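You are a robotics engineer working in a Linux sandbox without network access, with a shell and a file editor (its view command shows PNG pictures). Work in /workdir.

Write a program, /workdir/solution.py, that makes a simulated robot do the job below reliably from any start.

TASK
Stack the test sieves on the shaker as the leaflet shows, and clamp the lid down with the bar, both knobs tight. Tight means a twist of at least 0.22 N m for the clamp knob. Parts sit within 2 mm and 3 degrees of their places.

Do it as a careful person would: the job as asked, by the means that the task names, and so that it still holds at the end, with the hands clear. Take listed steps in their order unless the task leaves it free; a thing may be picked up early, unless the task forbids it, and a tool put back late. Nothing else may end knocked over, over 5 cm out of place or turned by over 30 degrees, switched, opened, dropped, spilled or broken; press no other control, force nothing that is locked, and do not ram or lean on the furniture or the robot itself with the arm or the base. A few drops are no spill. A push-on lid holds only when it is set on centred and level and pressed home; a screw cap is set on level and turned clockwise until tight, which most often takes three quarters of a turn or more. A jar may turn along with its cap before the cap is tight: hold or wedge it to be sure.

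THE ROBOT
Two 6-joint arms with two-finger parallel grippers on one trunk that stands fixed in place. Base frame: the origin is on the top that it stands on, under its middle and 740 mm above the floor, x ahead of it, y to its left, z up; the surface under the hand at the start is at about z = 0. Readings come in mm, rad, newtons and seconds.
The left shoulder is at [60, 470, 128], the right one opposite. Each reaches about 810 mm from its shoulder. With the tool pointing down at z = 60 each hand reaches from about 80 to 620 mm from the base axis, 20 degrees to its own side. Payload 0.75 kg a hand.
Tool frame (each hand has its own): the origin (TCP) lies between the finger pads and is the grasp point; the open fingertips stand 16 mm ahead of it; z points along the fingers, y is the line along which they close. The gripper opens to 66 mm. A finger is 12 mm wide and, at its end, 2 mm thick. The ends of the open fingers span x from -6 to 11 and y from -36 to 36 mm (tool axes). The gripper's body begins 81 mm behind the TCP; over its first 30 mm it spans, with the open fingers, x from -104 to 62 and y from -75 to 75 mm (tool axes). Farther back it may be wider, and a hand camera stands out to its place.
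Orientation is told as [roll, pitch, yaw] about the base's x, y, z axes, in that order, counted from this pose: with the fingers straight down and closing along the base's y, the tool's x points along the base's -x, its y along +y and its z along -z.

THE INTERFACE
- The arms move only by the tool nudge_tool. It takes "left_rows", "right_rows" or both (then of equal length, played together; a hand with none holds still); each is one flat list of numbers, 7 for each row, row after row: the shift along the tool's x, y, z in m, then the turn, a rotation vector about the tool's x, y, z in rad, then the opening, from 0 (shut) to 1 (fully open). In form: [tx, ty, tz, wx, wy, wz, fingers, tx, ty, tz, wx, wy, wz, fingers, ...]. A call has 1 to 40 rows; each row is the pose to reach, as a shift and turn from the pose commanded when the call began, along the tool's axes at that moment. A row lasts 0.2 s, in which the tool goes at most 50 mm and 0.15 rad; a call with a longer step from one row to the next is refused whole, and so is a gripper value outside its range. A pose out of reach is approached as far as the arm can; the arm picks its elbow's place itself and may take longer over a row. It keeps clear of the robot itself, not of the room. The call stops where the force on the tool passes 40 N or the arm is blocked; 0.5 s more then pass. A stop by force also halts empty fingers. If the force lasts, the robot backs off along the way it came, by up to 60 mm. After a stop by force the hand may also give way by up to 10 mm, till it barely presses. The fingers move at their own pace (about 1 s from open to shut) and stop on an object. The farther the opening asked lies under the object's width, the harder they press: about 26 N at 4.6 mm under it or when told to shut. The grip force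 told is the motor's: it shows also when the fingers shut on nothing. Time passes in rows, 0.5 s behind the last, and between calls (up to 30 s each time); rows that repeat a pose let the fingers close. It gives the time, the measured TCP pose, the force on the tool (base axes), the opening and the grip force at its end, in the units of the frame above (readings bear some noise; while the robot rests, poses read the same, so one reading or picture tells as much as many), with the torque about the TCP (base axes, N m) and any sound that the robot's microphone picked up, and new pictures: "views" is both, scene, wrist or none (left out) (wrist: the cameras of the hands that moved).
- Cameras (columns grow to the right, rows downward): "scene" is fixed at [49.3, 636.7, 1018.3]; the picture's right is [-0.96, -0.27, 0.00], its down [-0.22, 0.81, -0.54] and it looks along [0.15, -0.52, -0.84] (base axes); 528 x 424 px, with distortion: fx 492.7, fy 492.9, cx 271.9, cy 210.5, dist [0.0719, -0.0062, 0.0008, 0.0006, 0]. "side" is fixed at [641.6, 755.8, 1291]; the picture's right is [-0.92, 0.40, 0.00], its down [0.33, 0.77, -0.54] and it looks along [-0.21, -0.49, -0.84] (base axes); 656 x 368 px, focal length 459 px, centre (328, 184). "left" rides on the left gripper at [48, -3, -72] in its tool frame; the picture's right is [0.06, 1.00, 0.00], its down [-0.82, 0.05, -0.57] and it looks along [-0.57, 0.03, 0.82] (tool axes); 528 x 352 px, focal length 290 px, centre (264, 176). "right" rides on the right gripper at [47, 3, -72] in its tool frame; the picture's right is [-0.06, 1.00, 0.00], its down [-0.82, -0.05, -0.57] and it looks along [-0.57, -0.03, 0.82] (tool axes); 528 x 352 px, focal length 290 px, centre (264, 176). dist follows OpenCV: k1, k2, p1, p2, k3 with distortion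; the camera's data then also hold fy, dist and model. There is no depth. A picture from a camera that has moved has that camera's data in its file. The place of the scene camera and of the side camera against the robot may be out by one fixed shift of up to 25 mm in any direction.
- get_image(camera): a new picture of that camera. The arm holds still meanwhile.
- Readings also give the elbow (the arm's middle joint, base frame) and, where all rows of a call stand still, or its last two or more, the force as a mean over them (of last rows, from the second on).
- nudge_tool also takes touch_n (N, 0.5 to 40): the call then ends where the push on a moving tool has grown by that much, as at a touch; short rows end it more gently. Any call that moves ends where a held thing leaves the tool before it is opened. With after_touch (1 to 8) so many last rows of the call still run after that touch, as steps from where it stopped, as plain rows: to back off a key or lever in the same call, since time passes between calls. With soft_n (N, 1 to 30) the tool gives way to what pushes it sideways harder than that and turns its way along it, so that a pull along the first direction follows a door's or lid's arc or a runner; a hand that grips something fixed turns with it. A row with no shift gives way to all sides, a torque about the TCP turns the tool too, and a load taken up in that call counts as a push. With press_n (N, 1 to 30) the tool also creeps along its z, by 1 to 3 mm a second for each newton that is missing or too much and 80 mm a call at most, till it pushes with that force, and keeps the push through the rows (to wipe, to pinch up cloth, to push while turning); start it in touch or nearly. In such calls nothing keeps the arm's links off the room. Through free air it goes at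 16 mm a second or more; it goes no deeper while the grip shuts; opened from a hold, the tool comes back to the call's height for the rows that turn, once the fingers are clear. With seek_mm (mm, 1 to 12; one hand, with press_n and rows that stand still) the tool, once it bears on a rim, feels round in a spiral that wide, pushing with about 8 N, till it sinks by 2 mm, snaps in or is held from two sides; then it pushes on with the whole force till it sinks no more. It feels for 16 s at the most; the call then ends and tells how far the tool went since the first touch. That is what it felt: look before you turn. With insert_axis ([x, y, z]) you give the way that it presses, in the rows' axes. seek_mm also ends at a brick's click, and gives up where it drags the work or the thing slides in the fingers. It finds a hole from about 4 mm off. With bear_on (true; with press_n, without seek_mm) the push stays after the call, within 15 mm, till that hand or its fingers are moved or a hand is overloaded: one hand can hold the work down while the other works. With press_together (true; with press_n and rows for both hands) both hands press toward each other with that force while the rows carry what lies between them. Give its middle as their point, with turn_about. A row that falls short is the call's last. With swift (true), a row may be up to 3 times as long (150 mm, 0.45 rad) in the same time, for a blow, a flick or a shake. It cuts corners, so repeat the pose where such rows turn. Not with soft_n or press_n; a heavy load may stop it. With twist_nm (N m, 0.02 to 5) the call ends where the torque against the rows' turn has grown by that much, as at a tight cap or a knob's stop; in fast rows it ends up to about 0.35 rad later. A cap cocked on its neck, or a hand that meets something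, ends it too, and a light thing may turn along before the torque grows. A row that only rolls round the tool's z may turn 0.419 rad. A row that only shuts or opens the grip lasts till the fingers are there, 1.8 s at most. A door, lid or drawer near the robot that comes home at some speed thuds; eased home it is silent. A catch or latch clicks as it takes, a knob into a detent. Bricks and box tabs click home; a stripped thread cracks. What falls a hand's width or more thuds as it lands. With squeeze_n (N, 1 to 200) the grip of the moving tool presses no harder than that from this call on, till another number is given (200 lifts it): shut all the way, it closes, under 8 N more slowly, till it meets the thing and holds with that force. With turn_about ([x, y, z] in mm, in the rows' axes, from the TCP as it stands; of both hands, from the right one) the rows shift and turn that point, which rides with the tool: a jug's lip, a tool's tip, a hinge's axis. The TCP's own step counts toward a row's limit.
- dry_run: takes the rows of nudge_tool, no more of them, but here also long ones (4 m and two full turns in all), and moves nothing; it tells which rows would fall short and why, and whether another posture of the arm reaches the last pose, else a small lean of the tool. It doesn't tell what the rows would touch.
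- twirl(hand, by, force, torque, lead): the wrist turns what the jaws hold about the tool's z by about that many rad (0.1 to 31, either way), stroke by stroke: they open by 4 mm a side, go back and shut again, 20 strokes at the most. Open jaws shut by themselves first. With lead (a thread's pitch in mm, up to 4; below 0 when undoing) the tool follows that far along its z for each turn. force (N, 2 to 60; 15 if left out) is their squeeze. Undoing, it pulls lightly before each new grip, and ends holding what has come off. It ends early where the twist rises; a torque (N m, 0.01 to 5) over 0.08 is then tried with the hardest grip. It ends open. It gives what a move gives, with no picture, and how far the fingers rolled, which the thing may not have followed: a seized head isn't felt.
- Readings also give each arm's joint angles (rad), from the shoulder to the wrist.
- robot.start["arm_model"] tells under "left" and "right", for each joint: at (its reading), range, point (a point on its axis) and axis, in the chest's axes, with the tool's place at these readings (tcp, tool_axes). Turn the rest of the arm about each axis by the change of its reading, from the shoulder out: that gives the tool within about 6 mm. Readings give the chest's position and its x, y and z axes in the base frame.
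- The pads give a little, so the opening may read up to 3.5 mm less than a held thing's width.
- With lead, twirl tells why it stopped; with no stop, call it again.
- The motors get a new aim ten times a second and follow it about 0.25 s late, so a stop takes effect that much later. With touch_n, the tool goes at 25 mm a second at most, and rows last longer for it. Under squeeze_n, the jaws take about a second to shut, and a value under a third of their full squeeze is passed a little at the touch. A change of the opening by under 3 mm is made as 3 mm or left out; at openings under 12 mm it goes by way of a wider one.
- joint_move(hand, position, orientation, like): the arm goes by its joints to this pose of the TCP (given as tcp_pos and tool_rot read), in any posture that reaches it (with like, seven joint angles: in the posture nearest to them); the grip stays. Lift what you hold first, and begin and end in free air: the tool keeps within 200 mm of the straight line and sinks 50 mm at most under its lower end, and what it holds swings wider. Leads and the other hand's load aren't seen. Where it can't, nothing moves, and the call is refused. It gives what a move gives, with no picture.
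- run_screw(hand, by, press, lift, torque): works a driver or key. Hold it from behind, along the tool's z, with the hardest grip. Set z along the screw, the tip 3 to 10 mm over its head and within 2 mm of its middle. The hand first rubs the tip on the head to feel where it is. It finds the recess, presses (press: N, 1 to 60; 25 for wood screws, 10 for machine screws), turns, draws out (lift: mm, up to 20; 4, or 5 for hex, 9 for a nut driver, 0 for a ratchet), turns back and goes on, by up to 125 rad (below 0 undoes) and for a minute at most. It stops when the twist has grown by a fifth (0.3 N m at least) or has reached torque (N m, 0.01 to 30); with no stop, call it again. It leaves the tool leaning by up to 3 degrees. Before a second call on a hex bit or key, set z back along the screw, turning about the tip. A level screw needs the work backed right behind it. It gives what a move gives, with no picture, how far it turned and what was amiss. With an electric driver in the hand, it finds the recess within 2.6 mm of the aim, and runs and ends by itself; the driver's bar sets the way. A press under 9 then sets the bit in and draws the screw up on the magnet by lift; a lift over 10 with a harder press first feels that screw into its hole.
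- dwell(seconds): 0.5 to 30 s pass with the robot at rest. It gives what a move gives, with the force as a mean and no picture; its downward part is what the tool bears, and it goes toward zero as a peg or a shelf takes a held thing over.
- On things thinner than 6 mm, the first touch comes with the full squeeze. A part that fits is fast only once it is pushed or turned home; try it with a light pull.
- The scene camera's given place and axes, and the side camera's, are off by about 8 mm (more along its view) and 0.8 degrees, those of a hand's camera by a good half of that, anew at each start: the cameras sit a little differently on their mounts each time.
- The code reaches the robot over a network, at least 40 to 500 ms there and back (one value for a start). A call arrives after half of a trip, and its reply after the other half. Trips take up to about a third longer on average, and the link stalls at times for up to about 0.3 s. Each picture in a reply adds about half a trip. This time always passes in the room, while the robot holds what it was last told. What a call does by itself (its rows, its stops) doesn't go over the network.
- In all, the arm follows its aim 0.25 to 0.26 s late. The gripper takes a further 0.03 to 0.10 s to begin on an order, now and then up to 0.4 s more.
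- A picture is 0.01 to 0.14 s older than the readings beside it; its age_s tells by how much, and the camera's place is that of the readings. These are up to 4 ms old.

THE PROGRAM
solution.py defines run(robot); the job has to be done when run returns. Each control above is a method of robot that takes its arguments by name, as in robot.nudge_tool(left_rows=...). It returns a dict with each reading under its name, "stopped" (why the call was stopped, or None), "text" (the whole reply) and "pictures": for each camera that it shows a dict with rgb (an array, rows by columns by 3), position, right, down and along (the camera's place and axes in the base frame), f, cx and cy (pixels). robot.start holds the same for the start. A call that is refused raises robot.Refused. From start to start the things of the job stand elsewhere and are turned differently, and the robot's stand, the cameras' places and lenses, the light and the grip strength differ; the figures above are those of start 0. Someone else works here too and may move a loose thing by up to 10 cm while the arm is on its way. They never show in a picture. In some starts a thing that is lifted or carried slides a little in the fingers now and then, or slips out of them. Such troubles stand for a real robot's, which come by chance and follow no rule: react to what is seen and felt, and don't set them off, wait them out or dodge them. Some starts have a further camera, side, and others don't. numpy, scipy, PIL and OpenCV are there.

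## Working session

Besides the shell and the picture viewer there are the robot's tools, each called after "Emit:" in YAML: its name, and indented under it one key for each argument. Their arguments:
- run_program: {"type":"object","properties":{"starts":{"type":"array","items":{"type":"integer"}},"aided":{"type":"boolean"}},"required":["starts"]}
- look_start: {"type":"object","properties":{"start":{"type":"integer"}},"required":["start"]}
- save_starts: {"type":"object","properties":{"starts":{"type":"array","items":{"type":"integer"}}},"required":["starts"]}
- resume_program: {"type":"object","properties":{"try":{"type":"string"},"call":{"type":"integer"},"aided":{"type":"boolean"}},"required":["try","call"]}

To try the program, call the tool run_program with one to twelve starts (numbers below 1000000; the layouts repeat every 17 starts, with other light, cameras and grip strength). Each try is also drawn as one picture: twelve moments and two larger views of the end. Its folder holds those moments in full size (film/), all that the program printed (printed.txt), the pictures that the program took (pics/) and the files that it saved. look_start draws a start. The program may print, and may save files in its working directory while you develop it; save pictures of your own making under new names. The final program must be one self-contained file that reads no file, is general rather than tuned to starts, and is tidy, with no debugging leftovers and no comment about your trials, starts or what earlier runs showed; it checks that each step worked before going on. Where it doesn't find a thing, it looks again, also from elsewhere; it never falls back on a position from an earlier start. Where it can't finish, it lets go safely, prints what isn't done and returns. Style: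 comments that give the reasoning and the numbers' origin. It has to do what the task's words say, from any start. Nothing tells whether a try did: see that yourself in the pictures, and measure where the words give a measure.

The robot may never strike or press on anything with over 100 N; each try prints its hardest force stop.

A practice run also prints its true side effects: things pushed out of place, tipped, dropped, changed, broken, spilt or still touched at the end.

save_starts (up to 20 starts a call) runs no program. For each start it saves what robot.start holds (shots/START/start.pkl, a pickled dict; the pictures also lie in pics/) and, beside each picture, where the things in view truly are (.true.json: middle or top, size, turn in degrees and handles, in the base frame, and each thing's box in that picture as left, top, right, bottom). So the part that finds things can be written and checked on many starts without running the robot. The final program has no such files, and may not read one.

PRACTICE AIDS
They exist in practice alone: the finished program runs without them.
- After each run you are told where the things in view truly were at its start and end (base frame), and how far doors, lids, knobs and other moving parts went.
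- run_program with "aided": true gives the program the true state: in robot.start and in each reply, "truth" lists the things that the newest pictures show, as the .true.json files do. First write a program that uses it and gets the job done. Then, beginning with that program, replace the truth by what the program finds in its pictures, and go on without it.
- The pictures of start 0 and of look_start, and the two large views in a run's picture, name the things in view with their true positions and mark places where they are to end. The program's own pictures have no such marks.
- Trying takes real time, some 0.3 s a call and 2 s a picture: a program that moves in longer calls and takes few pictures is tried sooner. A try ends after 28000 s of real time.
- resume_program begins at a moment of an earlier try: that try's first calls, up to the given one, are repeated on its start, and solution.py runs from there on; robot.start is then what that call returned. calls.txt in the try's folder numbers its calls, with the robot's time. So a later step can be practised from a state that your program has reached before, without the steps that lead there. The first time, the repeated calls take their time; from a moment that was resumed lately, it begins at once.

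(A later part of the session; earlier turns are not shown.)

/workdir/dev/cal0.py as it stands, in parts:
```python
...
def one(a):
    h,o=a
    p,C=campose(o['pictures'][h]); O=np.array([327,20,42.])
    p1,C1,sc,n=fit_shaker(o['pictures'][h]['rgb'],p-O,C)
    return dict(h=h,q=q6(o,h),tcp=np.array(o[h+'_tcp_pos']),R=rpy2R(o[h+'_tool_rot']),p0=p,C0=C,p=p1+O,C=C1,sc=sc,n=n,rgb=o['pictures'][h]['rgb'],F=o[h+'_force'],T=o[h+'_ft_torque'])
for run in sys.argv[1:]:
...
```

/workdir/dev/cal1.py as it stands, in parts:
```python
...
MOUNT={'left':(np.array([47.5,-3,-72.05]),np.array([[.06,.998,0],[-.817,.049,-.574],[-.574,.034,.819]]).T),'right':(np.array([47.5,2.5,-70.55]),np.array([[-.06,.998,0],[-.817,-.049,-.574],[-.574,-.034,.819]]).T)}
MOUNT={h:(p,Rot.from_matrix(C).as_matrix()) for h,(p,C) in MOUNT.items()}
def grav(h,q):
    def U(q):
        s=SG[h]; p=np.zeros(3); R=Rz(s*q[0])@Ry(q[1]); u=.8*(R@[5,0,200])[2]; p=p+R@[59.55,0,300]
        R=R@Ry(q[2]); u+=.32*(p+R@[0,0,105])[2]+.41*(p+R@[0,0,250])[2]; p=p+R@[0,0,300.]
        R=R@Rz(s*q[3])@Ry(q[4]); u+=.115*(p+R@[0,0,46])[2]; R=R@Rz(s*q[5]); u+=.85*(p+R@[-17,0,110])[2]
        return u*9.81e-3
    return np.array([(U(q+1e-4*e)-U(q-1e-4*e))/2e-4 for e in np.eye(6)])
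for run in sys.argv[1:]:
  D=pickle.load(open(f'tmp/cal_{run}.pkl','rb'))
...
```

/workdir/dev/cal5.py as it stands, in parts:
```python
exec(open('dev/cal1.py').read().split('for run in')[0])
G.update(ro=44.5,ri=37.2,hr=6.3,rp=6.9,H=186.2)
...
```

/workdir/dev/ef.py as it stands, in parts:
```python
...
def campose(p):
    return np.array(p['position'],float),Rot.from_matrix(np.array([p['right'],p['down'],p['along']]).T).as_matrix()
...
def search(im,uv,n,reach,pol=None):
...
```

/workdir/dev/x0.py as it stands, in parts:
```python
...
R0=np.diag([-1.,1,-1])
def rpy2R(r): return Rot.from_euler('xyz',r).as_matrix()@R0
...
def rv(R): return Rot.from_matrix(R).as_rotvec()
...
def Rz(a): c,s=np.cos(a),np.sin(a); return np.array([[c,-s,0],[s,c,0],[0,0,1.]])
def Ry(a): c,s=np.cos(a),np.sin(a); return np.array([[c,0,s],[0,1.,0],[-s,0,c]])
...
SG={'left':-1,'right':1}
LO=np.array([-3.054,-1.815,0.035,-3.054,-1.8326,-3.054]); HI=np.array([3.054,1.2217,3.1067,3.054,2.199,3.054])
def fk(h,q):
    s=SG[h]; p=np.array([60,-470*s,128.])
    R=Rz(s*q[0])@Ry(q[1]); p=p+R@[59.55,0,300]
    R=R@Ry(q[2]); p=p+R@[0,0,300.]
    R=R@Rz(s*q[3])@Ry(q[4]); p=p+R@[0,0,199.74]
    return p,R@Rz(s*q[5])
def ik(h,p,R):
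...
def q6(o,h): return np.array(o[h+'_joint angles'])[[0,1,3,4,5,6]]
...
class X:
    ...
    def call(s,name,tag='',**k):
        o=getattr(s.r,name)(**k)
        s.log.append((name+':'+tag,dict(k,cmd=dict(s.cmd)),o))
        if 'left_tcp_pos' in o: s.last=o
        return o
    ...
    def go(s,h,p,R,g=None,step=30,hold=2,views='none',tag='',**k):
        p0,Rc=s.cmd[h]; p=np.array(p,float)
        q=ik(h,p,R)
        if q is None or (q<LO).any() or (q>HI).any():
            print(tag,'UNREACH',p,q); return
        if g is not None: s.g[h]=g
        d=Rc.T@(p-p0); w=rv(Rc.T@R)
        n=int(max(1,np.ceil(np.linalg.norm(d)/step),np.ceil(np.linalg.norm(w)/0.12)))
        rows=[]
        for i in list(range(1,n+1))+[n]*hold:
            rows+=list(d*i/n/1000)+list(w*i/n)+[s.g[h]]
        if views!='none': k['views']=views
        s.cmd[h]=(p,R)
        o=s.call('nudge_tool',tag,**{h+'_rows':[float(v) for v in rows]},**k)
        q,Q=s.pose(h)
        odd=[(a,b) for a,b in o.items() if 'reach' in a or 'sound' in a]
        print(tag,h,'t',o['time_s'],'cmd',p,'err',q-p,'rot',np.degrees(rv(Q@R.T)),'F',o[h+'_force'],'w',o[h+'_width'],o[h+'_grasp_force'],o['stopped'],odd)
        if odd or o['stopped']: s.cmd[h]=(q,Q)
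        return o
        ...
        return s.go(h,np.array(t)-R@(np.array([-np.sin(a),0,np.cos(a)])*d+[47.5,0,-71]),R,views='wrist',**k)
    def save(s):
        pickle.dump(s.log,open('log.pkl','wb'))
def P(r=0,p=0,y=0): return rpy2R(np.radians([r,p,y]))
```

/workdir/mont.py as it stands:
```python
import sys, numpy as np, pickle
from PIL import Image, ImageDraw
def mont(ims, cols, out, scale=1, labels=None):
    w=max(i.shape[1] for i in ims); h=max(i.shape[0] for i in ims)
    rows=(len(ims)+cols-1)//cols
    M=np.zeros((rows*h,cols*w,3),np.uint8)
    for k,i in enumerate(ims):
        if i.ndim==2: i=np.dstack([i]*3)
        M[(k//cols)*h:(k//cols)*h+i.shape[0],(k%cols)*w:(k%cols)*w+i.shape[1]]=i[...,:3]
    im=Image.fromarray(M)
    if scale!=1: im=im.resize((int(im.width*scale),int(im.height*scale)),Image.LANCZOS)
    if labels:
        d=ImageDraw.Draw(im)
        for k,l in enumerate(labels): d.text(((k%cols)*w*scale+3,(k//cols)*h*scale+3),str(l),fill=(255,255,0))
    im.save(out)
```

View /workdir/tmp/a.png

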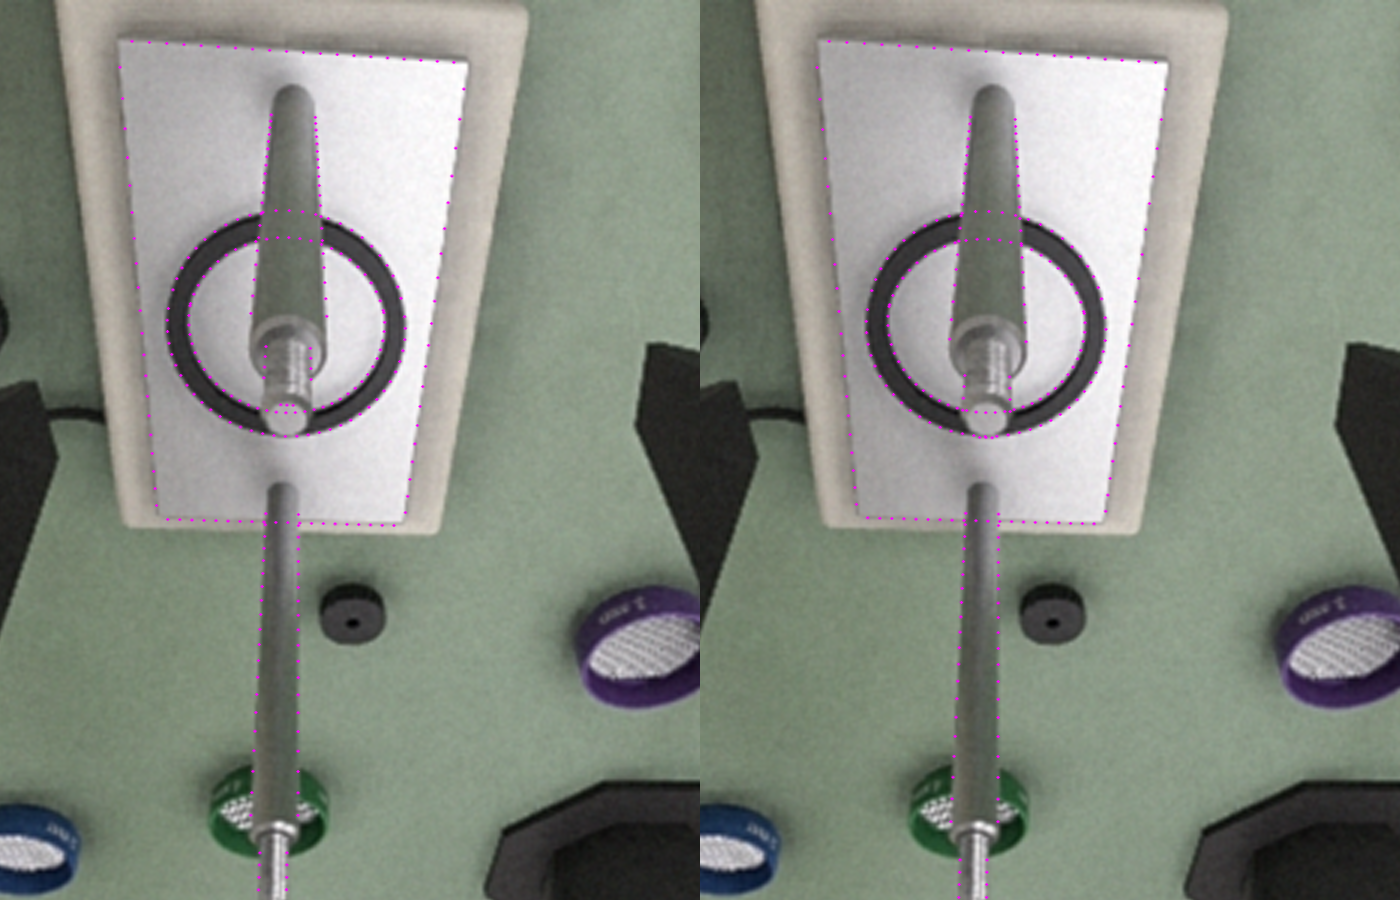

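```bash
cd /workdir; sed -i "s/        print(tag,h,'t'/        s.say(tag,h,'t'/; s/print(tag,'UNREACH'/s.say(tag,'UNREACH'/" dev/x0.py; python3 - <<'E'
s=open('dev/x0.py').read()
s=s.replace("    def save(s):","    def say(s,*a): print(*a,file=open('say.txt','a'))\n    def save(s):")
open('dev/x0.py','w').write(s)
E
cat > dev/x3.py <<'E'
def run(robot):
    x=X(robot)
    try:
        for h,p,R in (('right',[200,-60,150],P(0,0,100)),('left',[300,300,100],P(0,0,-20))):
            x.go(h,np.array(p)+[0,0,150],R); x.go(h,p,R)
            q0=ik(h,np.array(p,float),R)
            for j,st in enumerate((.12,.25,.15,.12,.12,.12)):
                for k in list(range(1,8))+list(range(6,-8,-1))+list(range(-6,1)):
                    q=q0.copy(); q[j]+=np.radians(st*k)
                    x.go(h,*fk(h,q),hold=1,tag='j%d'%j)
            for k in range(4): x.call('dwell','dw',seconds=3)
            for n in range(3):
                for sg in (1,-1):
                    x.go(h,*fk(h,q0+sg*.03),tag='pre')
                    x.go(h,*fk(h,q0),tag='back',hold=2*n)
                    x.call('dwell','dw',seconds=1)
                    x.call('dwell','dw',seconds=5)
    finally:
        x.save()
E
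cat dev/x0.py dev/x3.py > solution.py
```

```text
(no output)
```

Emit:
run_program:
  starts: [0]
  aided: true

```text
start 0: the program ran to its end; ended at 541 s after 396 calls; force stops 0; side effects: none; picture: runs/006_start0/film.png
truly, at the start (base frame, mm): sieve pan middle [235.0, -206.0, 14.0], turned 29.0 degrees; test sieve middle [119.0, 222.0, 14.0], turned -82.0 degrees; test sieve middle [91.0, -292.0, 14.0], turned -44.0 degrees; test sieve middle [502.0, 436.0, 14.0], turned 64.0 degrees; test sieve middle [120.0, -78.0, 14.0], turned 91.0 degrees; test sieve middle [331.0, 388.0, 14.0], turned 166.0 degrees; test sieve middle [486.0, -55.0, 14.0], turned -175.0 degrees; sieve lid middle [444.0, -384.0, 13.0], turned -140.0 degrees; clamp bar middle [428.0, -215.0, 20.0], turned -105.0 degrees; clamp knob middle [460.0, 38.0, 10.0], turned 22.0 degrees; clamp knob middle [288.0, 201.0, 10.0], turned -38.0 degrees; bar rest middle [428.0, -215.0, 7.0], turned -105.0 degrees
truly, at the end (base frame, mm): sieve pan middle [235.0, -206.0, 14.0], turned 29.0 degrees; test sieve middle [119.0, 222.0, 14.0], turned -82.0 degrees; test sieve middle [91.0, -292.0, 14.0], turned -44.0 degrees; test sieve middle [502.0, 436.0, 14.0], turned 64.0 degrees; test sieve middle [120.0, -78.0, 14.0], turned 91.0 degrees; test sieve middle [331.0, 388.0, 14.0], turned 166.0 degrees; test sieve middle [486.0, -55.0, 14.0], turned -175.0 degrees; sieve lid middle [444.0, -384.0, 13.0], turned -140.0 degrees; clamp bar middle [428.0, -215.0, 20.0], turned -105.0 degrees; clamp knob middle [460.0, 38.0, 10.0], turned 22.0 degrees; clamp knob middle [288.0, 201.0, 10.0], turned -38.0 degrees; bar rest middle [428.0, -215.0, 7.0], turned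 -105.0 degrees; leaflet middle [662.0, 28.0, 133.0], turned -93.0 degrees
```

```bash
cd /workdir; grep -c reach runs/006_start0/say.txt; cat > dev/fr0.py <<'E'
exec(open('dev/cal1.py').read().split('for run in')[0])
L=pickle.load(open('runs/006_start0/log.pkl','rb'))
def jac(h,q):
    p,R=fk(h,q); return np.array([np.r_[(fk(h,q+1e-5*e)[0]-p)/1e-5,rv(fk(h,q+1e-5*e)[1]@R.T)/1e-5] for e in np.eye(6)]).T
def fuse(h,o):
    q=q6(o,h); p,R=fk(h,q); J=jac(h,q); W=np.array([1/.2]*3+[1/.001]*3)
    e=np.r_[o[h+'_tcp_pos']-p,rv(rpy2R(o[h+'_tool_rot'])@R.T)]
    return q+np.linalg.lstsq(np.vstack([J*W[:,None],np.eye(6)/.001]),np.r_[e*W,np.zeros(6)],rcond=None)[0],J
ims=[]
for h in ('right','left'):
    rows=[(n,k,o) for n,k,o in L if h+'_rows' in k]
    E=[]
    for j in range(6):
        d=[(ik(h,*k['cmd'][h]),)+fuse(h,o)+(o,) for n,k,o in rows if n.endswith('j%d'%j)]
        c=np.degrees([x[0][j] for x in d]); m=np.degrees([x[1][j] for x in d]); m-=c[-1]; c-=c[-1]
        tau=np.array([(x[2].T@np.r_[np.array(x[3][h+'_force'])/1000,x[3][h+'_ft_torque']])[j] for x in d])
        a=np.polyfit(np.radians(c-m),tau,1)
        E+=[np.r_[np.array(x[3][h+'_tcp_pos'])-fk(h,q6(x[3],h))[0],rv(rpy2R(x[3][h+'_tool_rot'])@fk(h,q6(x[3],h))[1].T)*1000] for x in d]
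        print(h,j,'kp',a[0].round(1),'zero lag deg',np.degrees(-a[1]/a[0]).round(2),'tau',tau.min().round(2),tau.max().round(2),'noise',np.std(tau-np.polyval(a,np.radians(c-m))).round(3),'g',grav(h,d[0][0])[j].round(2))
        S=100/abs(c).max(); im=np.full((260,260,3),255,np.uint8); cv2.line(im,(0,260),(260,0),(200,200,200)); cv2.rectangle(im,(0,0),(259,259),(0,0,0))
        pts=np.int32(np.c_[130+c*S,130-m*S]); cv2.polylines(im,[pts],False,(0,0,255),1)
        for p in pts: cv2.circle(im,tuple(p),2,(255,0,0),-1)
        cv2.putText(im,'%s %d max %.2f'%(h,j,c.max()),(5,15),0,.45,(0,0,0)); ims.append(im)
    print('tcp vs joints',np.mean(E,0),np.std(E,0))
mont(ims,6,'tmp/a.png')
h='right'
for n,k,o in L[170:192]:
    if 'pre' in n: continue
    print(n[-4:],o['time_s'],np.degrees(ik(h,*k['cmd'][h])-fuse(h,o)[0]).round(2),o[h+'_tcp_pos'],o[h+'_force'])
E
python3 dev/fr0.py
```

```text
0
right 0 kp -55.8 zero lag deg -0.1 tau -0.36 0.73 noise 0.165 g 0.0
right 1 kp -49.1 zero lag deg -0.29 tau -1.44 2.14 noise 0.691 g -7.0
right 2 kp -561.0 zero lag deg 0.21 tau -3.08 5.08 noise 1.678 g -4.23
right 3 kp -35.5 zero lag deg 0.49 tau -0.31 0.41 noise 0.116 g 0.07
right 4 kp -131.2 zero lag deg -0.19 tau -1.2 1.28 noise 0.42 g -0.12
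right 5 kp -4.1 zero lag deg -0.35 tau -0.07 0.05 noise 0.027 g 0.0
tcp vs joints [-0.034  0.112  0.106  0.931  0.016 -0.798] [0.221 0.196 0.335 1.104 0.802 0.94 ]
left 0 kp -84.2 zero lag deg -0.16 tau -0.5 0.67 noise 0.193 g 0.0
left 1 kp -47.0 zero lag deg -0.3 tau -1.05 1.26 noise 0.32 g -4.18
left 2 kp -421.2 zero lag deg 0.17 tau -2.81 4.17 noise 1.136 g -3.87
left 3 kp -25.9 zero lag deg 0.38 tau -0.34 0.25 noise 0.101 g -0.03
left 4 kp -103.7 zero lag deg -0.09 tau -1.56 0.82 noise 0.299 g -0.13
left 5 kp -3.3 zero lag deg 0.12 tau -0.04 0.06 noise 0.027 g 0.0
tcp vs joints [ 0.122 -0.028  0.06  -0.046 -1.044  0.627] [0.222 0.233 0.251 0.853 1.129 1.003]
l:j5 194.2 [-0.05 -0.45  0.23  0.43 -0.25 -0.  ] [201.1, -60.0, 147.8] [-2.2, -5.8, -2.5]
l:dw 197.9 [-0.05 -0.45  0.25  0.4  -0.26  0.  ] [201.1, -59.9, 148.0] [-1.2, -1.1, 0.6]
l:dw 201.6 [-0.04 -0.45  0.26  0.41 -0.26  0.  ] [201.2, -59.9, 148.0] [-0.8, -1.0, -0.5]
l:dw 205.3 [-0.04 -0.46  0.25  0.41 -0.25  0.  ] [201.2, -59.9, 147.9] [-1.4, -0.9, -0.4]
l:dw 209.0 [-0.03 -0.46  0.25  0.41 -0.25  0.01] [201.3, -59.9, 147.9] [-1.2, -1.4, 0.2]
back 211.6 [-0.32 -1.42 -0.24  0.22 -0.51 -0.39] [197.7, -61.8, 138.2] [-2.0, -2.7, -5.5]
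l:dw 213.3 [-0.26 -1.36 -0.16  0.22 -0.45 -0.38] [198.2, -61.4, 138.9] [-0.9, -1.3, -4.4]
l:dw 219.0 [-0.21 -1.27  0.06  0.29 -0.35 -0.36] [199.3, -60.3, 140.7] [0.7, 1.9, -2.5]
back 221.7 [0.11 0.13 0.35 0.58 0.26 0.01] [203.3, -58.7, 152.7] [1.1, -1.0, 2.0]
l:dw 223.4 [ 0.02  0.08  0.34  0.55  0.03 -0.06] [202.4, -59.1, 152.4] [0.4, -1.8, 1.7]
l:dw 229.1 [-0.01  0.01  0.27  0.54 -0.03 -0.08] [202.1, -59.5, 151.5] [0.4, -3.9, 0.3]
back 232.1 [-0.28 -1.38 -0.15  0.37 -0.44 -0.38] [198.6, -61.4, 138.8] [-1.4, -3.2, -4.8]
l:dw 233.8 [-0.25 -1.34 -0.02  0.39 -0.44 -0.36] [199.1, -61.0, 139.8] [-2.3, -1.5, -4.7]
l:dw 239.5 [-0.21 -1.25  0.13  0.37 -0.32 -0.37] [199.7, -60.1, 141.2] [0.7, 4.0, -1.9]
back 242.5 [ 0.07  0.09  0.46  0.51  0.18 -0.01] [203.0, -58.2, 153.0] [1.7, 3.2, 3.4]
l:dw 244.2 [0.05 0.05 0.38 0.5  0.15 0.04] [202.7, -58.6, 152.5] [0.9, 2.1, 1.8]
l:dw 249.9 [-0.03  0.02  0.2   0.51  0.15  0.  ] [201.9, -59.3, 151.2] [0.1, -0.1, 1.8]
```

View /workdir/tmp/a.png

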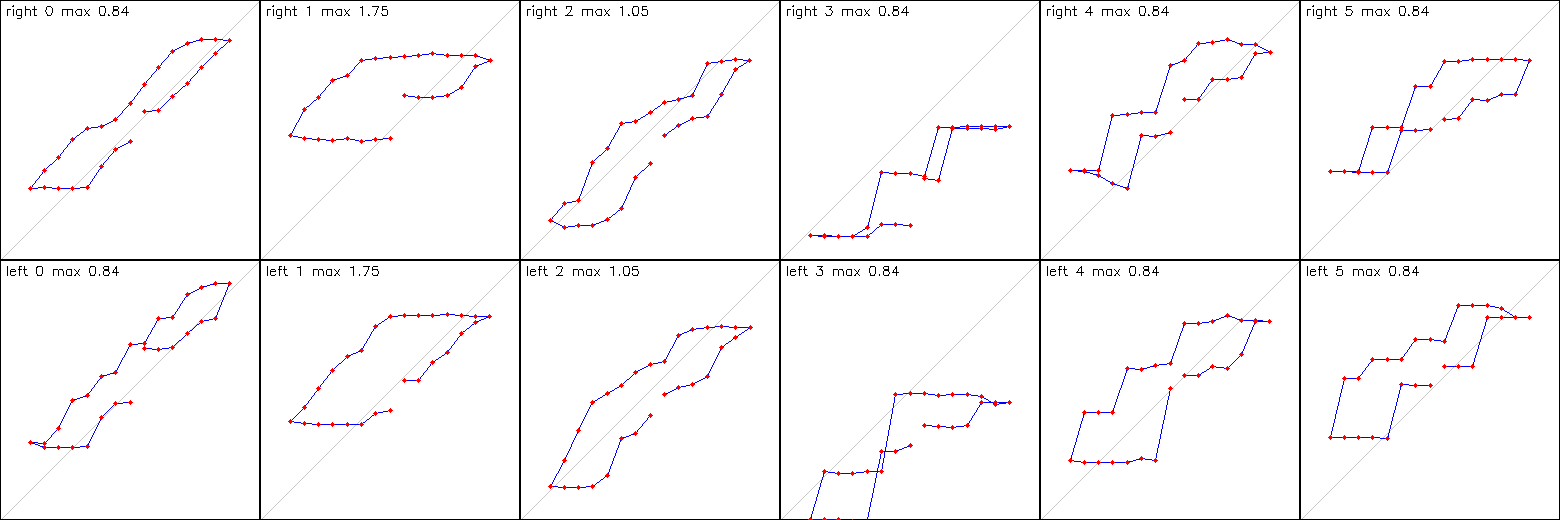

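```bash
cd /workdir; cat > dev/fr1.py <<'E'
exec(open('dev/cal1.py').read().split('for run in')[0])
for run in ('005_start0','005_start14'):
  L=pickle.load(open(f'runs/{run}/log.pkl','rb'))
  for h in ('left','right'):
    E=[]
    for n,k,o in L[1:]:
        if h not in o.get('pictures',{}): continue
        q=q6(o,h); p,R=fk(h,q); P=np.array(o[h+'_tcp_pos']); Q=rpy2R(o[h+'_tool_rot']); pc,C=campose(o['pictures'][h])
        s=SG[h]; el=np.array([60,-470*s,128.])+Rz(s*q[0])@Ry(q[1])@[59.55,0,300]
        mp,mC=MOUNT[h]; Rc=C@mC.T; Pc=pc-Rc@mp
        qc=ik(h,Pc,Rc); elc=np.array([60,-470*s,128.])+Rz(s*qc[0])@Ry(qc[1])@[59.55,0,300]
        E.append(np.r_[R.T@(pc-p),rv(R.T@Rc)*1e3,Q.T@(pc-P),rv(Q.T@Rc)*1e3,P-p,rv(Q@R.T)*1e3,o[h+'_elbow']-el,o[h+'_elbow']-elc])
    E=np.array(E)
    for i,nm in enumerate(('cam-joints','cam-tcp','tcp-joints','elbow-j,elbow-cam')): print(run,h,nm,E[:,6*i:6*i+6].mean(0).round(2),E[:,6*i:6*i+6].std(0).round(2))
E
python3 dev/fr1.py
```

```text
005_start0 left cam-joints [ 47.17  -2.77 -71.88   0.19  -1.08  -0.81] [0.2  0.29 0.31 0.77 1.23 0.75]
005_start0 left cam-tcp [ 47.22  -2.75 -71.97   0.06  -0.67  -0.04] [0.19 0.21 0.12 0.62 0.74 0.63]
005_start0 left tcp-joints [ 0.06 -0.07 -0.08 -0.43  0.07  0.85] [0.31 0.21 0.34 1.19 1.02 1.08]
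005_start0 left elbow-j,elbow-cam [-0.03 -0.02  0.09 -0.28  0.22  0.26] [0.35 0.28 0.24 0.38 0.29 0.28]
005_start0 right cam-joints [ 47.99   2.24 -70.67  -0.1   -1.25   0.89] [0.6  0.45 0.28 0.72 0.79 0.69]
005_start0 right cam-tcp [ 48.02   2.25 -70.74  -0.27  -0.61  -0.34] [0.47 0.49 0.19 0.61 0.58 0.6 ]
005_start0 right tcp-joints [ 0.18  0.03 -0.01  0.45 -0.14 -1.23] [0.23 0.21 0.27 1.03 0.92 0.9 ]
005_start0 right elbow-j,elbow-cam [-0.01  0.11  0.06  0.23  1.03 -0.52] [0.32 0.33 0.31 0.33 0.39 0.41]
005_start14 left cam-joints [ 47.74  -3.05 -72.16  -1.56  -1.75  -1.43] [0.26 0.33 0.3  0.76 1.06 0.95]
005_start14 left cam-tcp [ 47.8   -3.02 -72.18  -1.51  -0.95  -0.54] [0.21 0.27 0.13 0.59 1.18 0.56]
005_start14 left tcp-joints [ 0.06 -0.09  0.03 -0.77 -0.16  0.88] [0.26 0.2  0.31 1.13 0.83 0.99]
005_start14 left elbow-j,elbow-cam [ 0.03  0.03  0.14  0.41 -0.48 -0.17] [0.32 0.28 0.35 0.28 0.33 0.56]
005_start14 right cam-joints [ 47.22   3.7  -70.25   1.16  -2.1   -0.15] [0.76 0.32 0.29 1.1  1.02 0.77]
005_start14 right cam-tcp [ 47.27   3.69 -70.19   1.25  -1.19  -0.91] [0.73 0.35 0.21 0.84 0.85 0.54]
005_start14 right tcp-joints [ 0.04  0.04  0.11  0.78 -0.29 -0.76] [0.25 0.23 0.27 1.06 1.08 0.77]
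005_start14 right elbow-j,elbow-cam [ 0.03 -0.08  0.03  0.5  -0.51  0.18] [0.31 0.32 0.37 0.39 0.62 0.55]
```

```bash
cd /workdir; cat > dev/x4.py <<'E'
def run(robot):
    x=X(robot); rng=np.random.default_rng(0); out=[]
    try:
        x.go('left',[300,470,326],P()); x.go('right',[300,-470,326],P())
        n=0
        while n<700:
            h='right' if n%2 else 'left'; s=SG[h]
            p=np.array([rng.uniform(20,330),s*rng.uniform(-400,120),rng.uniform(20,300)])
            az=np.arctan2(p[1]+470*s,p[0]-60)
            R=Rz(az)@Ry(-np.radians(rng.choice([0,0,15,30])))@Rz(rng.uniform(-2.5,2.5))@R0
            q=ik(h,p,R)
            if q is None or (q<LO+.05).any() or (q>HI-.05).any(): continue
            n+=1
            p0,Rc=x.cmd[h]; q0=ik(h,p0,Rc); rows=[]
            for t in (.25,.5,.75,1):
                pp,RR=fk(h,q0+t*(q-q0)); rows+=list(Rc.T@(pp-p0)/1000)+list(rv(Rc.T@RR))+[1]
            try: o=robot.dry_run(**{h+'_rows':[float(v) for v in rows]})
            except robot.Refused as e: o={'text':'REF '+str(e)}
            out.append((h,q0,q,o))
    finally:
        pickle.dump(out,open('log.pkl','wb'))
E
cat dev/x0.py dev/x4.py > solution.py
```

```text
(no output)
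```

Emit:
run_program:
  starts: [0]
  aided: true

```text
start 0: the program ran to its end; ended at 151 s after 702 calls; force stops 0; side effects: none; picture: runs/007_start0/film.png
truly, at the start (base frame, mm): sieve pan middle [235.0, -206.0, 14.0], turned 29.0 degrees; test sieve middle [119.0, 222.0, 14.0], turned -82.0 degrees; test sieve middle [91.0, -292.0, 14.0], turned -44.0 degrees; test sieve middle [502.0, 436.0, 14.0], turned 64.0 degrees; test sieve middle [120.0, -78.0, 14.0], turned 91.0 degrees; test sieve middle [331.0, 388.0, 14.0], turned 166.0 degrees; test sieve middle [486.0, -55.0, 14.0], turned -175.0 degrees; sieve lid middle [444.0, -384.0, 13.0], turned -140.0 degrees; clamp bar middle [428.0, -215.0, 20.0], turned -105.0 degrees; clamp knob middle [460.0, 38.0, 10.0], turned 22.0 degrees; clamp knob middle [288.0, 201.0, 10.0], turned -38.0 degrees; bar rest middle [428.0, -215.0, 7.0], turned -105.0 degrees
truly, at the end (base frame, mm): sieve pan middle [235.0, -206.0, 14.0], turned 29.0 degrees; test sieve middle [119.0, 222.0, 14.0], turned -82.0 degrees; test sieve middle [91.0, -292.0, 14.0], turned -44.0 degrees; test sieve middle [502.0, 436.0, 14.0], turned 64.0 degrees; test sieve middle [120.0, -78.0, 14.0], turned 91.0 degrees; test sieve middle [331.0, 388.0, 14.0], turned 166.0 degrees; test sieve middle [486.0, -55.0, 14.0], turned -175.0 degrees; sieve lid middle [444.0, -384.0, 13.0], turned -140.0 degrees; clamp bar middle [428.0, -215.0, 20.0], turned -105.0 degrees; clamp knob middle [460.0, 38.0, 10.0], turned 22.0 degrees; clamp knob middle [288.0, 201.0, 10.0], turned -38.0 degrees; bar rest middle [428.0, -215.0, 7.0], turned -105.0 degrees
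```

```bash
cd /workdir; cat > dev/dr.py <<'E'
from ef import *
import re, collections
D=pickle.load(open('runs/007_start0/log.pkl','rb'))
print(collections.Counter(re.sub(r'[-\d.]+','#',d[3]['text'])[:260] for d in D).most_common(8))
print([d[3] for d in D if 'body' in d[3]['text']][0]); print(D[0][3])
im=np.full((560,1200,3),255,np.uint8)
for h,q0,q,o in D:
    p,R=fk(h,q); w=p-R[:,2]*199.7; bad='short' in o['text'] and 'row' in o['text']
    m=re.search(r'row (\d)',o['text']); col=(0,160,0) if not bad else ((255,0,0) if m and m.group(1)=='4' else (0,0,255))
    s=SG[h]
    for k,pt in enumerate((p,w,p+R@[-85,0,-100])): cv2.circle(im,(int(60+400*k+pt[0]),int(400+s*pt[1]*.9)),3 if h=='right' else 2,col,-1)
for k in range(3): cv2.circle(im,(60+400*k,400),20,(0,0,0),1)
mont([im],1,'tmp/a.png')
E
python3 dev/dr.py
```

```text
[('every row is in reach', 418), ("left hand would fall short: row # (row #: the arm would meet the robot's body; short by # mm and # rad; no clear posture reaches the last pose from here; it does with the tool turned by [#, #, #] rad about the base axes)", 98), ("right hand would fall short: row # (row #: the arm would meet the robot's body; short by # mm and # rad; no clear posture reaches the last pose from here; it does with the tool turned by [#, #, #] rad about the base axes)", 91), ("right hand would fall short: row # (row #: the arm would meet the robot's body; short by # mm and # rad; no clear posture reaches the last pose from here)", 30), ("left hand would fall short: row # (row #: the arm would meet the robot's body; short by # mm and # rad; no clear posture reaches the last pose from here)", 21), ('left hand would fall short: row # (row #: joint # at its end (# is at the shoulder); short by # mm and # rad; another posture of the arm reaches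 the last pose)', 12), ('left hand would fall short: row # (row #: joint # at its end (# is at the shoulder); short by # mm and # rad; no clear posture reaches the last pose from here; it does with the tool turned by [#, #, #] rad about the base axes)', 9), ('right hand would fall short: row # (row #: joint # at its end (# is at the shoulder); short by # mm and # rad; another posture of the arm reaches the last pose)', 8)]
{'stopped': None, 'text': "left hand would fall short: row 4 (row 4: the arm would meet the robot's body; short by 17.0 mm and 0.017 rad; no clear posture reaches the last pose from here; it does with the tool turned by [-0.227, 0.14, 0.0] rad about the base axes)", 'left hand would fall short': "row 4 (row 4: the arm would meet the robot's body; short by 17.0 mm and 0.017 rad; no clear posture reaches the last pose from here; it does with the tool turned by [-0.227, 0.14, 0.0] rad about the base axes)", 'truth': [{'name': 'sieve pan', 'centre': [235.0, -206.0, 14.0], 'size': [81.0, 81.0, 27.0], 'yaw': 29.0, 'tilt': 0, 'foot_top_z': [0.0, 27.0]}, {'name': 'test sieve', 'centre': [119.0, 222.0, 14.0], 'size': [81.0, 81.0, 27.0], 'yaw': -82.0, 'tilt': 0, 'foot_top_z': [0.0, 27.0]}, {'name': 'test sieve', 'centre': [91.0, -292.0, 14.0], 'size': [81.0, 81.0, 27.0], 'yaw': -44.0, 'tilt': 0, 'foot_top_z': [0.0, 27.0]}, {'name': 'test sieve', 'centre': [502.0, 436.0, 14.0], 'size': [81.0, 81.0, 27.0], 'yaw': 64.0, 'tilt': 0, 'foot_top_z': [0.0, 27.0]}, {'name': 'test sieve', 'centre': [120.0, -78.0, 14.0], 'size': [81.0, 81.0, 27.0], 'yaw': 91.0, 'tilt': 0, 'foot_top_z': [0.0, 27.0]}, {'name': 'test sieve', 'centre': [331.0, 388.0, 14.0], 'size': [81.0, 81.0, 27.0], 'yaw': 166.0, 'tilt': 0, 'foot_top_z': [0.0, 27.0]}, {'name': 'test sieve', 'centre': [486.0,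 -55.0, 14.0], 'size': [81.0, 81.0, 27.0], 'yaw': -175.0, 'tilt': 0, 'foot_top_z': [0.0, 27.0]}, {'name': 'sieve lid', 'centre': [444.0, -384.0, 13.0], 'size': [80.0, 80.0, 26.0], 'yaw': -140.0, 'tilt': 0, 'foot_top_z': [0.0, 26.0]}, {'name': 'clamp bar', 'centre': [428.0, -215.0, 20.0], 'size': [190.0, 30.0, 12.0], 'yaw': -105.0, 'tilt': 0, 'foot_top_z': [14.0, 26.0]}, {'name': 'clamp knob', 'centre': [460.0, 38.0, 10.0], 'size': [36.0, 36.0, 20.0], 'yaw': 22.0, 'tilt': 0, 'foot_top_z': [0.0, 20.0]}, {'name': 'clamp knob', 'centre': [288.0, 201.0, 10.0], 'size': [36.0, 36.0, 20.0], 'yaw': -38.0, 'tilt': 0, 'foot_top_z': [0.0, 20.0]}, {'name': 'bar rest', 'centre': [428.0, -215.0, 7.0], 'size': [112.0, 50.0, 14.0], 'yaw': -105.0, 'tilt': 0, 'foot_top_z': [0.0, 14.0]}, {'name': 'sealed pellet jar', 'centre': [658.0, -540.0, 63.0], 'size': [78.0, 78.0, 125.0], 'yaw': -85.0, 'tilt': 0, 'foot_top_z': [0.0, 125.0]}], 'pictures': {}}
{'stopped': None, 'text': 'every row is in reach', 'every row is in reach': '', 'truth': [{'name': 'sieve pan', 'centre': [235.0, -206.0, 14.0], 'size': [81.0, 81.0, 27.0], 'yaw': 29.0, 'tilt': 0, 'foot_top_z': [0.0, 27.0]}, {'name': 'test sieve', 'centre': [119.0, 222.0, 14.0], 'size': [81.0, 81.0, 27.0], 'yaw': -82.0, 'tilt': 0, 'foot_top_z': [0.0, 27.0]}, {'name': 'test sieve', 'centre': [91.0, -292.0, 14.0], 'size': [81.0, 81.0, 27.0], 'yaw': -44.0, 'tilt': 0, 'foot_top_z': [0.0, 27.0]}, {'name': 'test sieve', 'centre': [502.0, 436.0, 14.0], 'size': [81.0, 81.0, 27.0], 'yaw': 64.0, 'tilt': 0, 'foot_top_z': [0.0, 27.0]}, {'name': 'test sieve', 'centre': [120.0, -78.0, 14.0], 'size': [81.0, 81.0, 27.0], 'yaw': 91.0, 'tilt': 0, 'foot_top_z': [0.0, 27.0]}, {'name': 'test sieve', 'centre': [331.0, 388.0, 14.0], 'size': [81.0, 81.0, 27.0], 'yaw': 166.0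, 'tilt': 0, 'foot_top_z': [0.0, 27.0]}, {'name': 'test sieve', 'centre': [486.0, -55.0, 14.0], 'size': [81.0, 81.0, 27.0], 'yaw': -175.0, 'tilt': 0, 'foot_top_z': [0.0, 27.0]}, {'name': 'sieve lid', 'centre': [444.0, -384.0, 13.0], 'size': [80.0, 80.0, 26.0], 'yaw': -140.0, 'tilt': 0, 'foot_top_z': [0.0, 26.0]}, {'name': 'clamp bar', 'centre': [428.0, -215.0, 20.0], 'size': [190.0, 30.0, 12.0], 'yaw': -105.0, 'tilt': 0, 'foot_top_z': [14.0, 26.0]}, {'name': 'clamp knob', 'centre': [460.0, 38.0, 10.0], 'size': [36.0, 36.0, 20.0], 'yaw': 22.0, 'tilt': 0, 'foot_top_z': [0.0, 20.0]}, {'name': 'clamp knob', 'centre': [288.0, 201.0, 10.0], 'size': [36.0, 36.0, 20.0], 'yaw': -38.0, 'tilt': 0, 'foot_top_z': [0.0, 20.0]}, {'name': 'bar rest', 'centre': [428.0, -215.0, 7.0], 'size': [112.0, 50.0, 14.0], 'yaw': -105.0, 'tilt': 0, 'foot_top_z': [0.0, 14.0]}, {'name': 'sealed pellet jar', 'centre': [658.0, -540.0, 63.0], 'size': [78.0, 78.0, 125.0], 'yaw': -85.0, 'tilt': 0, 'foot_top_z': [0.0, 125.0]}], 'pictures': {}}
```

View /workdir/tmp/a.png

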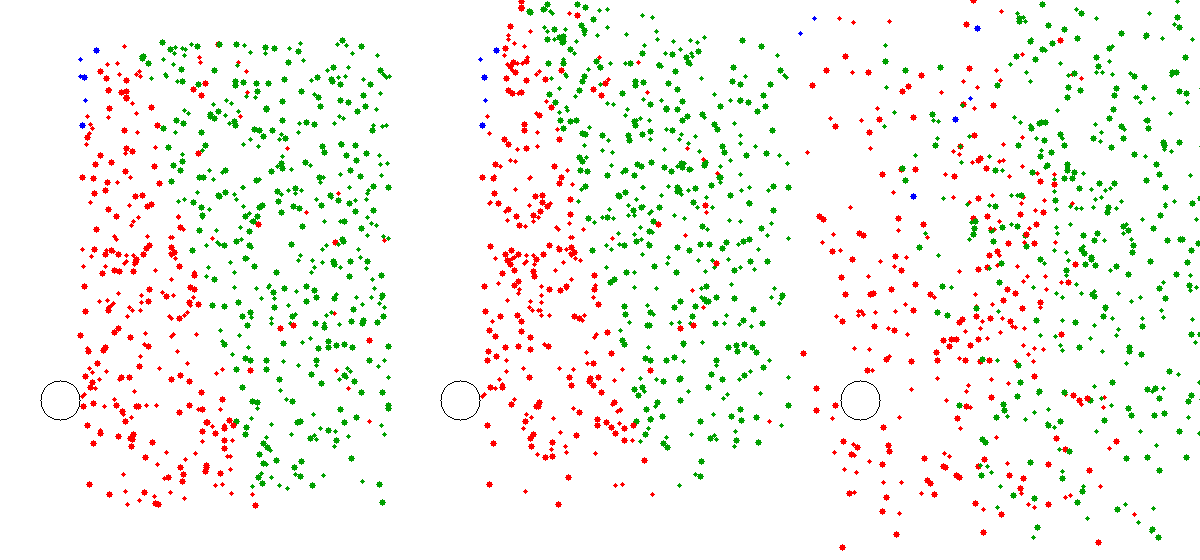

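```bash
cd /workdir; cat > dev/dr2.py <<'E'
from ef import *
import re
D=pickle.load(open('runs/007_start0/log.pkl','rb'))
ok=np.array([q for h,q0,q,o in D if 'short' not in o['text']]); body=[(q,o['text']) for h,q0,q,o in D if 'body' in o['text']]
print('ok min',ok.min(0),'max',ok.max(0))
print('ok top q0',np.sort(ok[:,0])[-12:])
for q,t in sorted(body,key=lambda x:x[0][0])[:16]: print(q.round(2),fk('right',q)[0].round(),re.findall(r'short by [\d.]+ mm and [\d.]+',t))
for h,q0,q,o in [d for d in D if 'its end' in d[3]['text']][:12]: print(h,q.round(2),o['text'][25:110])
E
python3 dev/dr2.py
```

```text
ok min [ 0.309 -1.29   0.478 -0.     0.166 -2.455] max [1.346 1.024 2.813 0.    1.952 2.481]
ok top q0 [1.322 1.322 1.323 1.325 1.326 1.327 1.328 1.337 1.339 1.341 1.341 1.346]
[ 0.65 -0.9   2.92  0.    0.86 -0.96] [ 159. -395.   37.] ['short by 61.0 mm and 0.279']
[ 0.67 -0.51  2.69 -0.    0.96 -1.1 ] [ 179. -376.   47.] ['short by 25.0 mm and 0.122']
[ 0.69 -0.86  3.   -0.    0.47  0.17] [ 186. -365.   33.] ['short by 17.0 mm and 0.035']
[ 0.84 -0.76  2.67 -0.    1.24  0.57] [ 140. -381.   88.] ['short by 16.0 mm and 0.017']
[ 1.01 -0.48  2.69  0.    0.93  1.82] [ 142. -338.   43.] ['short by 24.0 mm and 0.052']
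[ 1.34  0.31  1.29 -0.    1.54 -1.68] [162. -34. 188.] ['short by 3.0 mm and 0.017']
[1.34 0.9  0.29 0.   1.69 0.4 ] [196. 117. 185.] ['short by 5.0 mm and 0.0']
[ 1.34  1.05  0.53 -0.    1.56  1.08] [192. 105.  23.] ['short by 4.0 mm and 0.0']
[1.35 0.57 1.1  0.   1.47 1.13] [173.  28. 119.] ['short by 6.0 mm and 0.0']
[ 1.35 -0.23  1.7  -0.    1.67 -0.31] [ 124. -189.  263.] ['short by 5.0 mm and 0.017']
[1.35 0.12 2.06 0.   0.96 2.31] [ 135. -138.   47.] ['short by 4.0 mm and 0.0']
[ 1.35 -0.83  2.33  0.    1.38 -0.17] [  97. -306.  203.] ['short by 4.0 mm and 0.017']
[ 1.35 -0.61  2.06  0.    1.17  0.73] [ 119. -203.  272.] ['short by 7.0 mm and 0.017']
[ 1.36 -0.43  2.25 -0.    1.06  1.61] [ 118. -204.  158.] ['short by 6.0 mm and 0.0']
[ 1.36 -0.49  2.49  0.    0.62  1.3 ] [ 121. -192.  122.] ['short by 6.0 mm and 0.017']
[ 1.36 -0.71  2.16  0.    1.69 -0.84] [  92. -325.  230.] ['short by 5.0 mm and 0.035']
left [ 1.1   0.83  0.97 -0.    1.35 -2.33] t: row 4 (row 4: joint 6 at its end (1 is at the shoulder); short by 30.0 mm and 0.83
right [ 1.18  0.25  1.58  0.    1.31 -2.49] rt: row 4 (row 4: joint 6 at its end (1 is at the shoulder); short by 19.0 mm and 0.6
right [ 1.04 -0.73  2.28  0.    1.59 -2.14] rt: row 4 (row 4: joint 6 at its end (1 is at the shoulder); short by 12.0 mm and 1.0
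right [ 1.35  0.17  1.57  0.    0.87 -2.07] rt: row 4 (row 4: joint 6 at its end (1 is at the shoulder); short by 29.0 mm and 0.8
left [ 0.79 -0.56  2.4  -0.    1.3  -2.5 ] t: row 4 (row 4: joint 6 at its end (1 is at the shoulder); short by 9.0 mm and 0.698
left [ 1.26 -0.17  1.9  -0.    1.4  -1.89] t: row 4 (row 4: joint 6 at its end (1 is at the shoulder); short by 24.0 mm and 1.25
right [ 1.11 -0.15  1.5   0.    1.79 -2.12] rt: row 4 (row 4: joint 6 at its end (1 is at the shoulder); short by 18.0 mm and 1.0
left [ 1.05 -0.03  1.95 -0.    0.7  -2.14] t: row 4 (row 4: joint 6 at its end (1 is at the shoulder); short by 17.0 mm and 0.75
right [ 1.44  0.01  1.89  0.    0.71 -2.5 ] rt: row 4 (row 4: joint 6 at its end (1 is at the shoulder); short by 16.0 mm and 0.4
right [ 1.19 -0.78  2.72 -0.    0.68 -2.31] rt: row 4 (row 4: joint 6 at its end (1 is at the shoulder); short by 9.0 mm and 0.45
left [ 1.39  0.92  0.76 -0.    1.46 -2.17] t: row 4 (row 4: joint 6 at its end (1 is at the shoulder); short by 42.0 mm and 0.97
left [ 0.84 -0.21  1.8   0.    1.03 -2.43] t: row 4 (row 4: joint 6 at its end (1 is at the shoulder); short by 11.0 mm and 0.59
```

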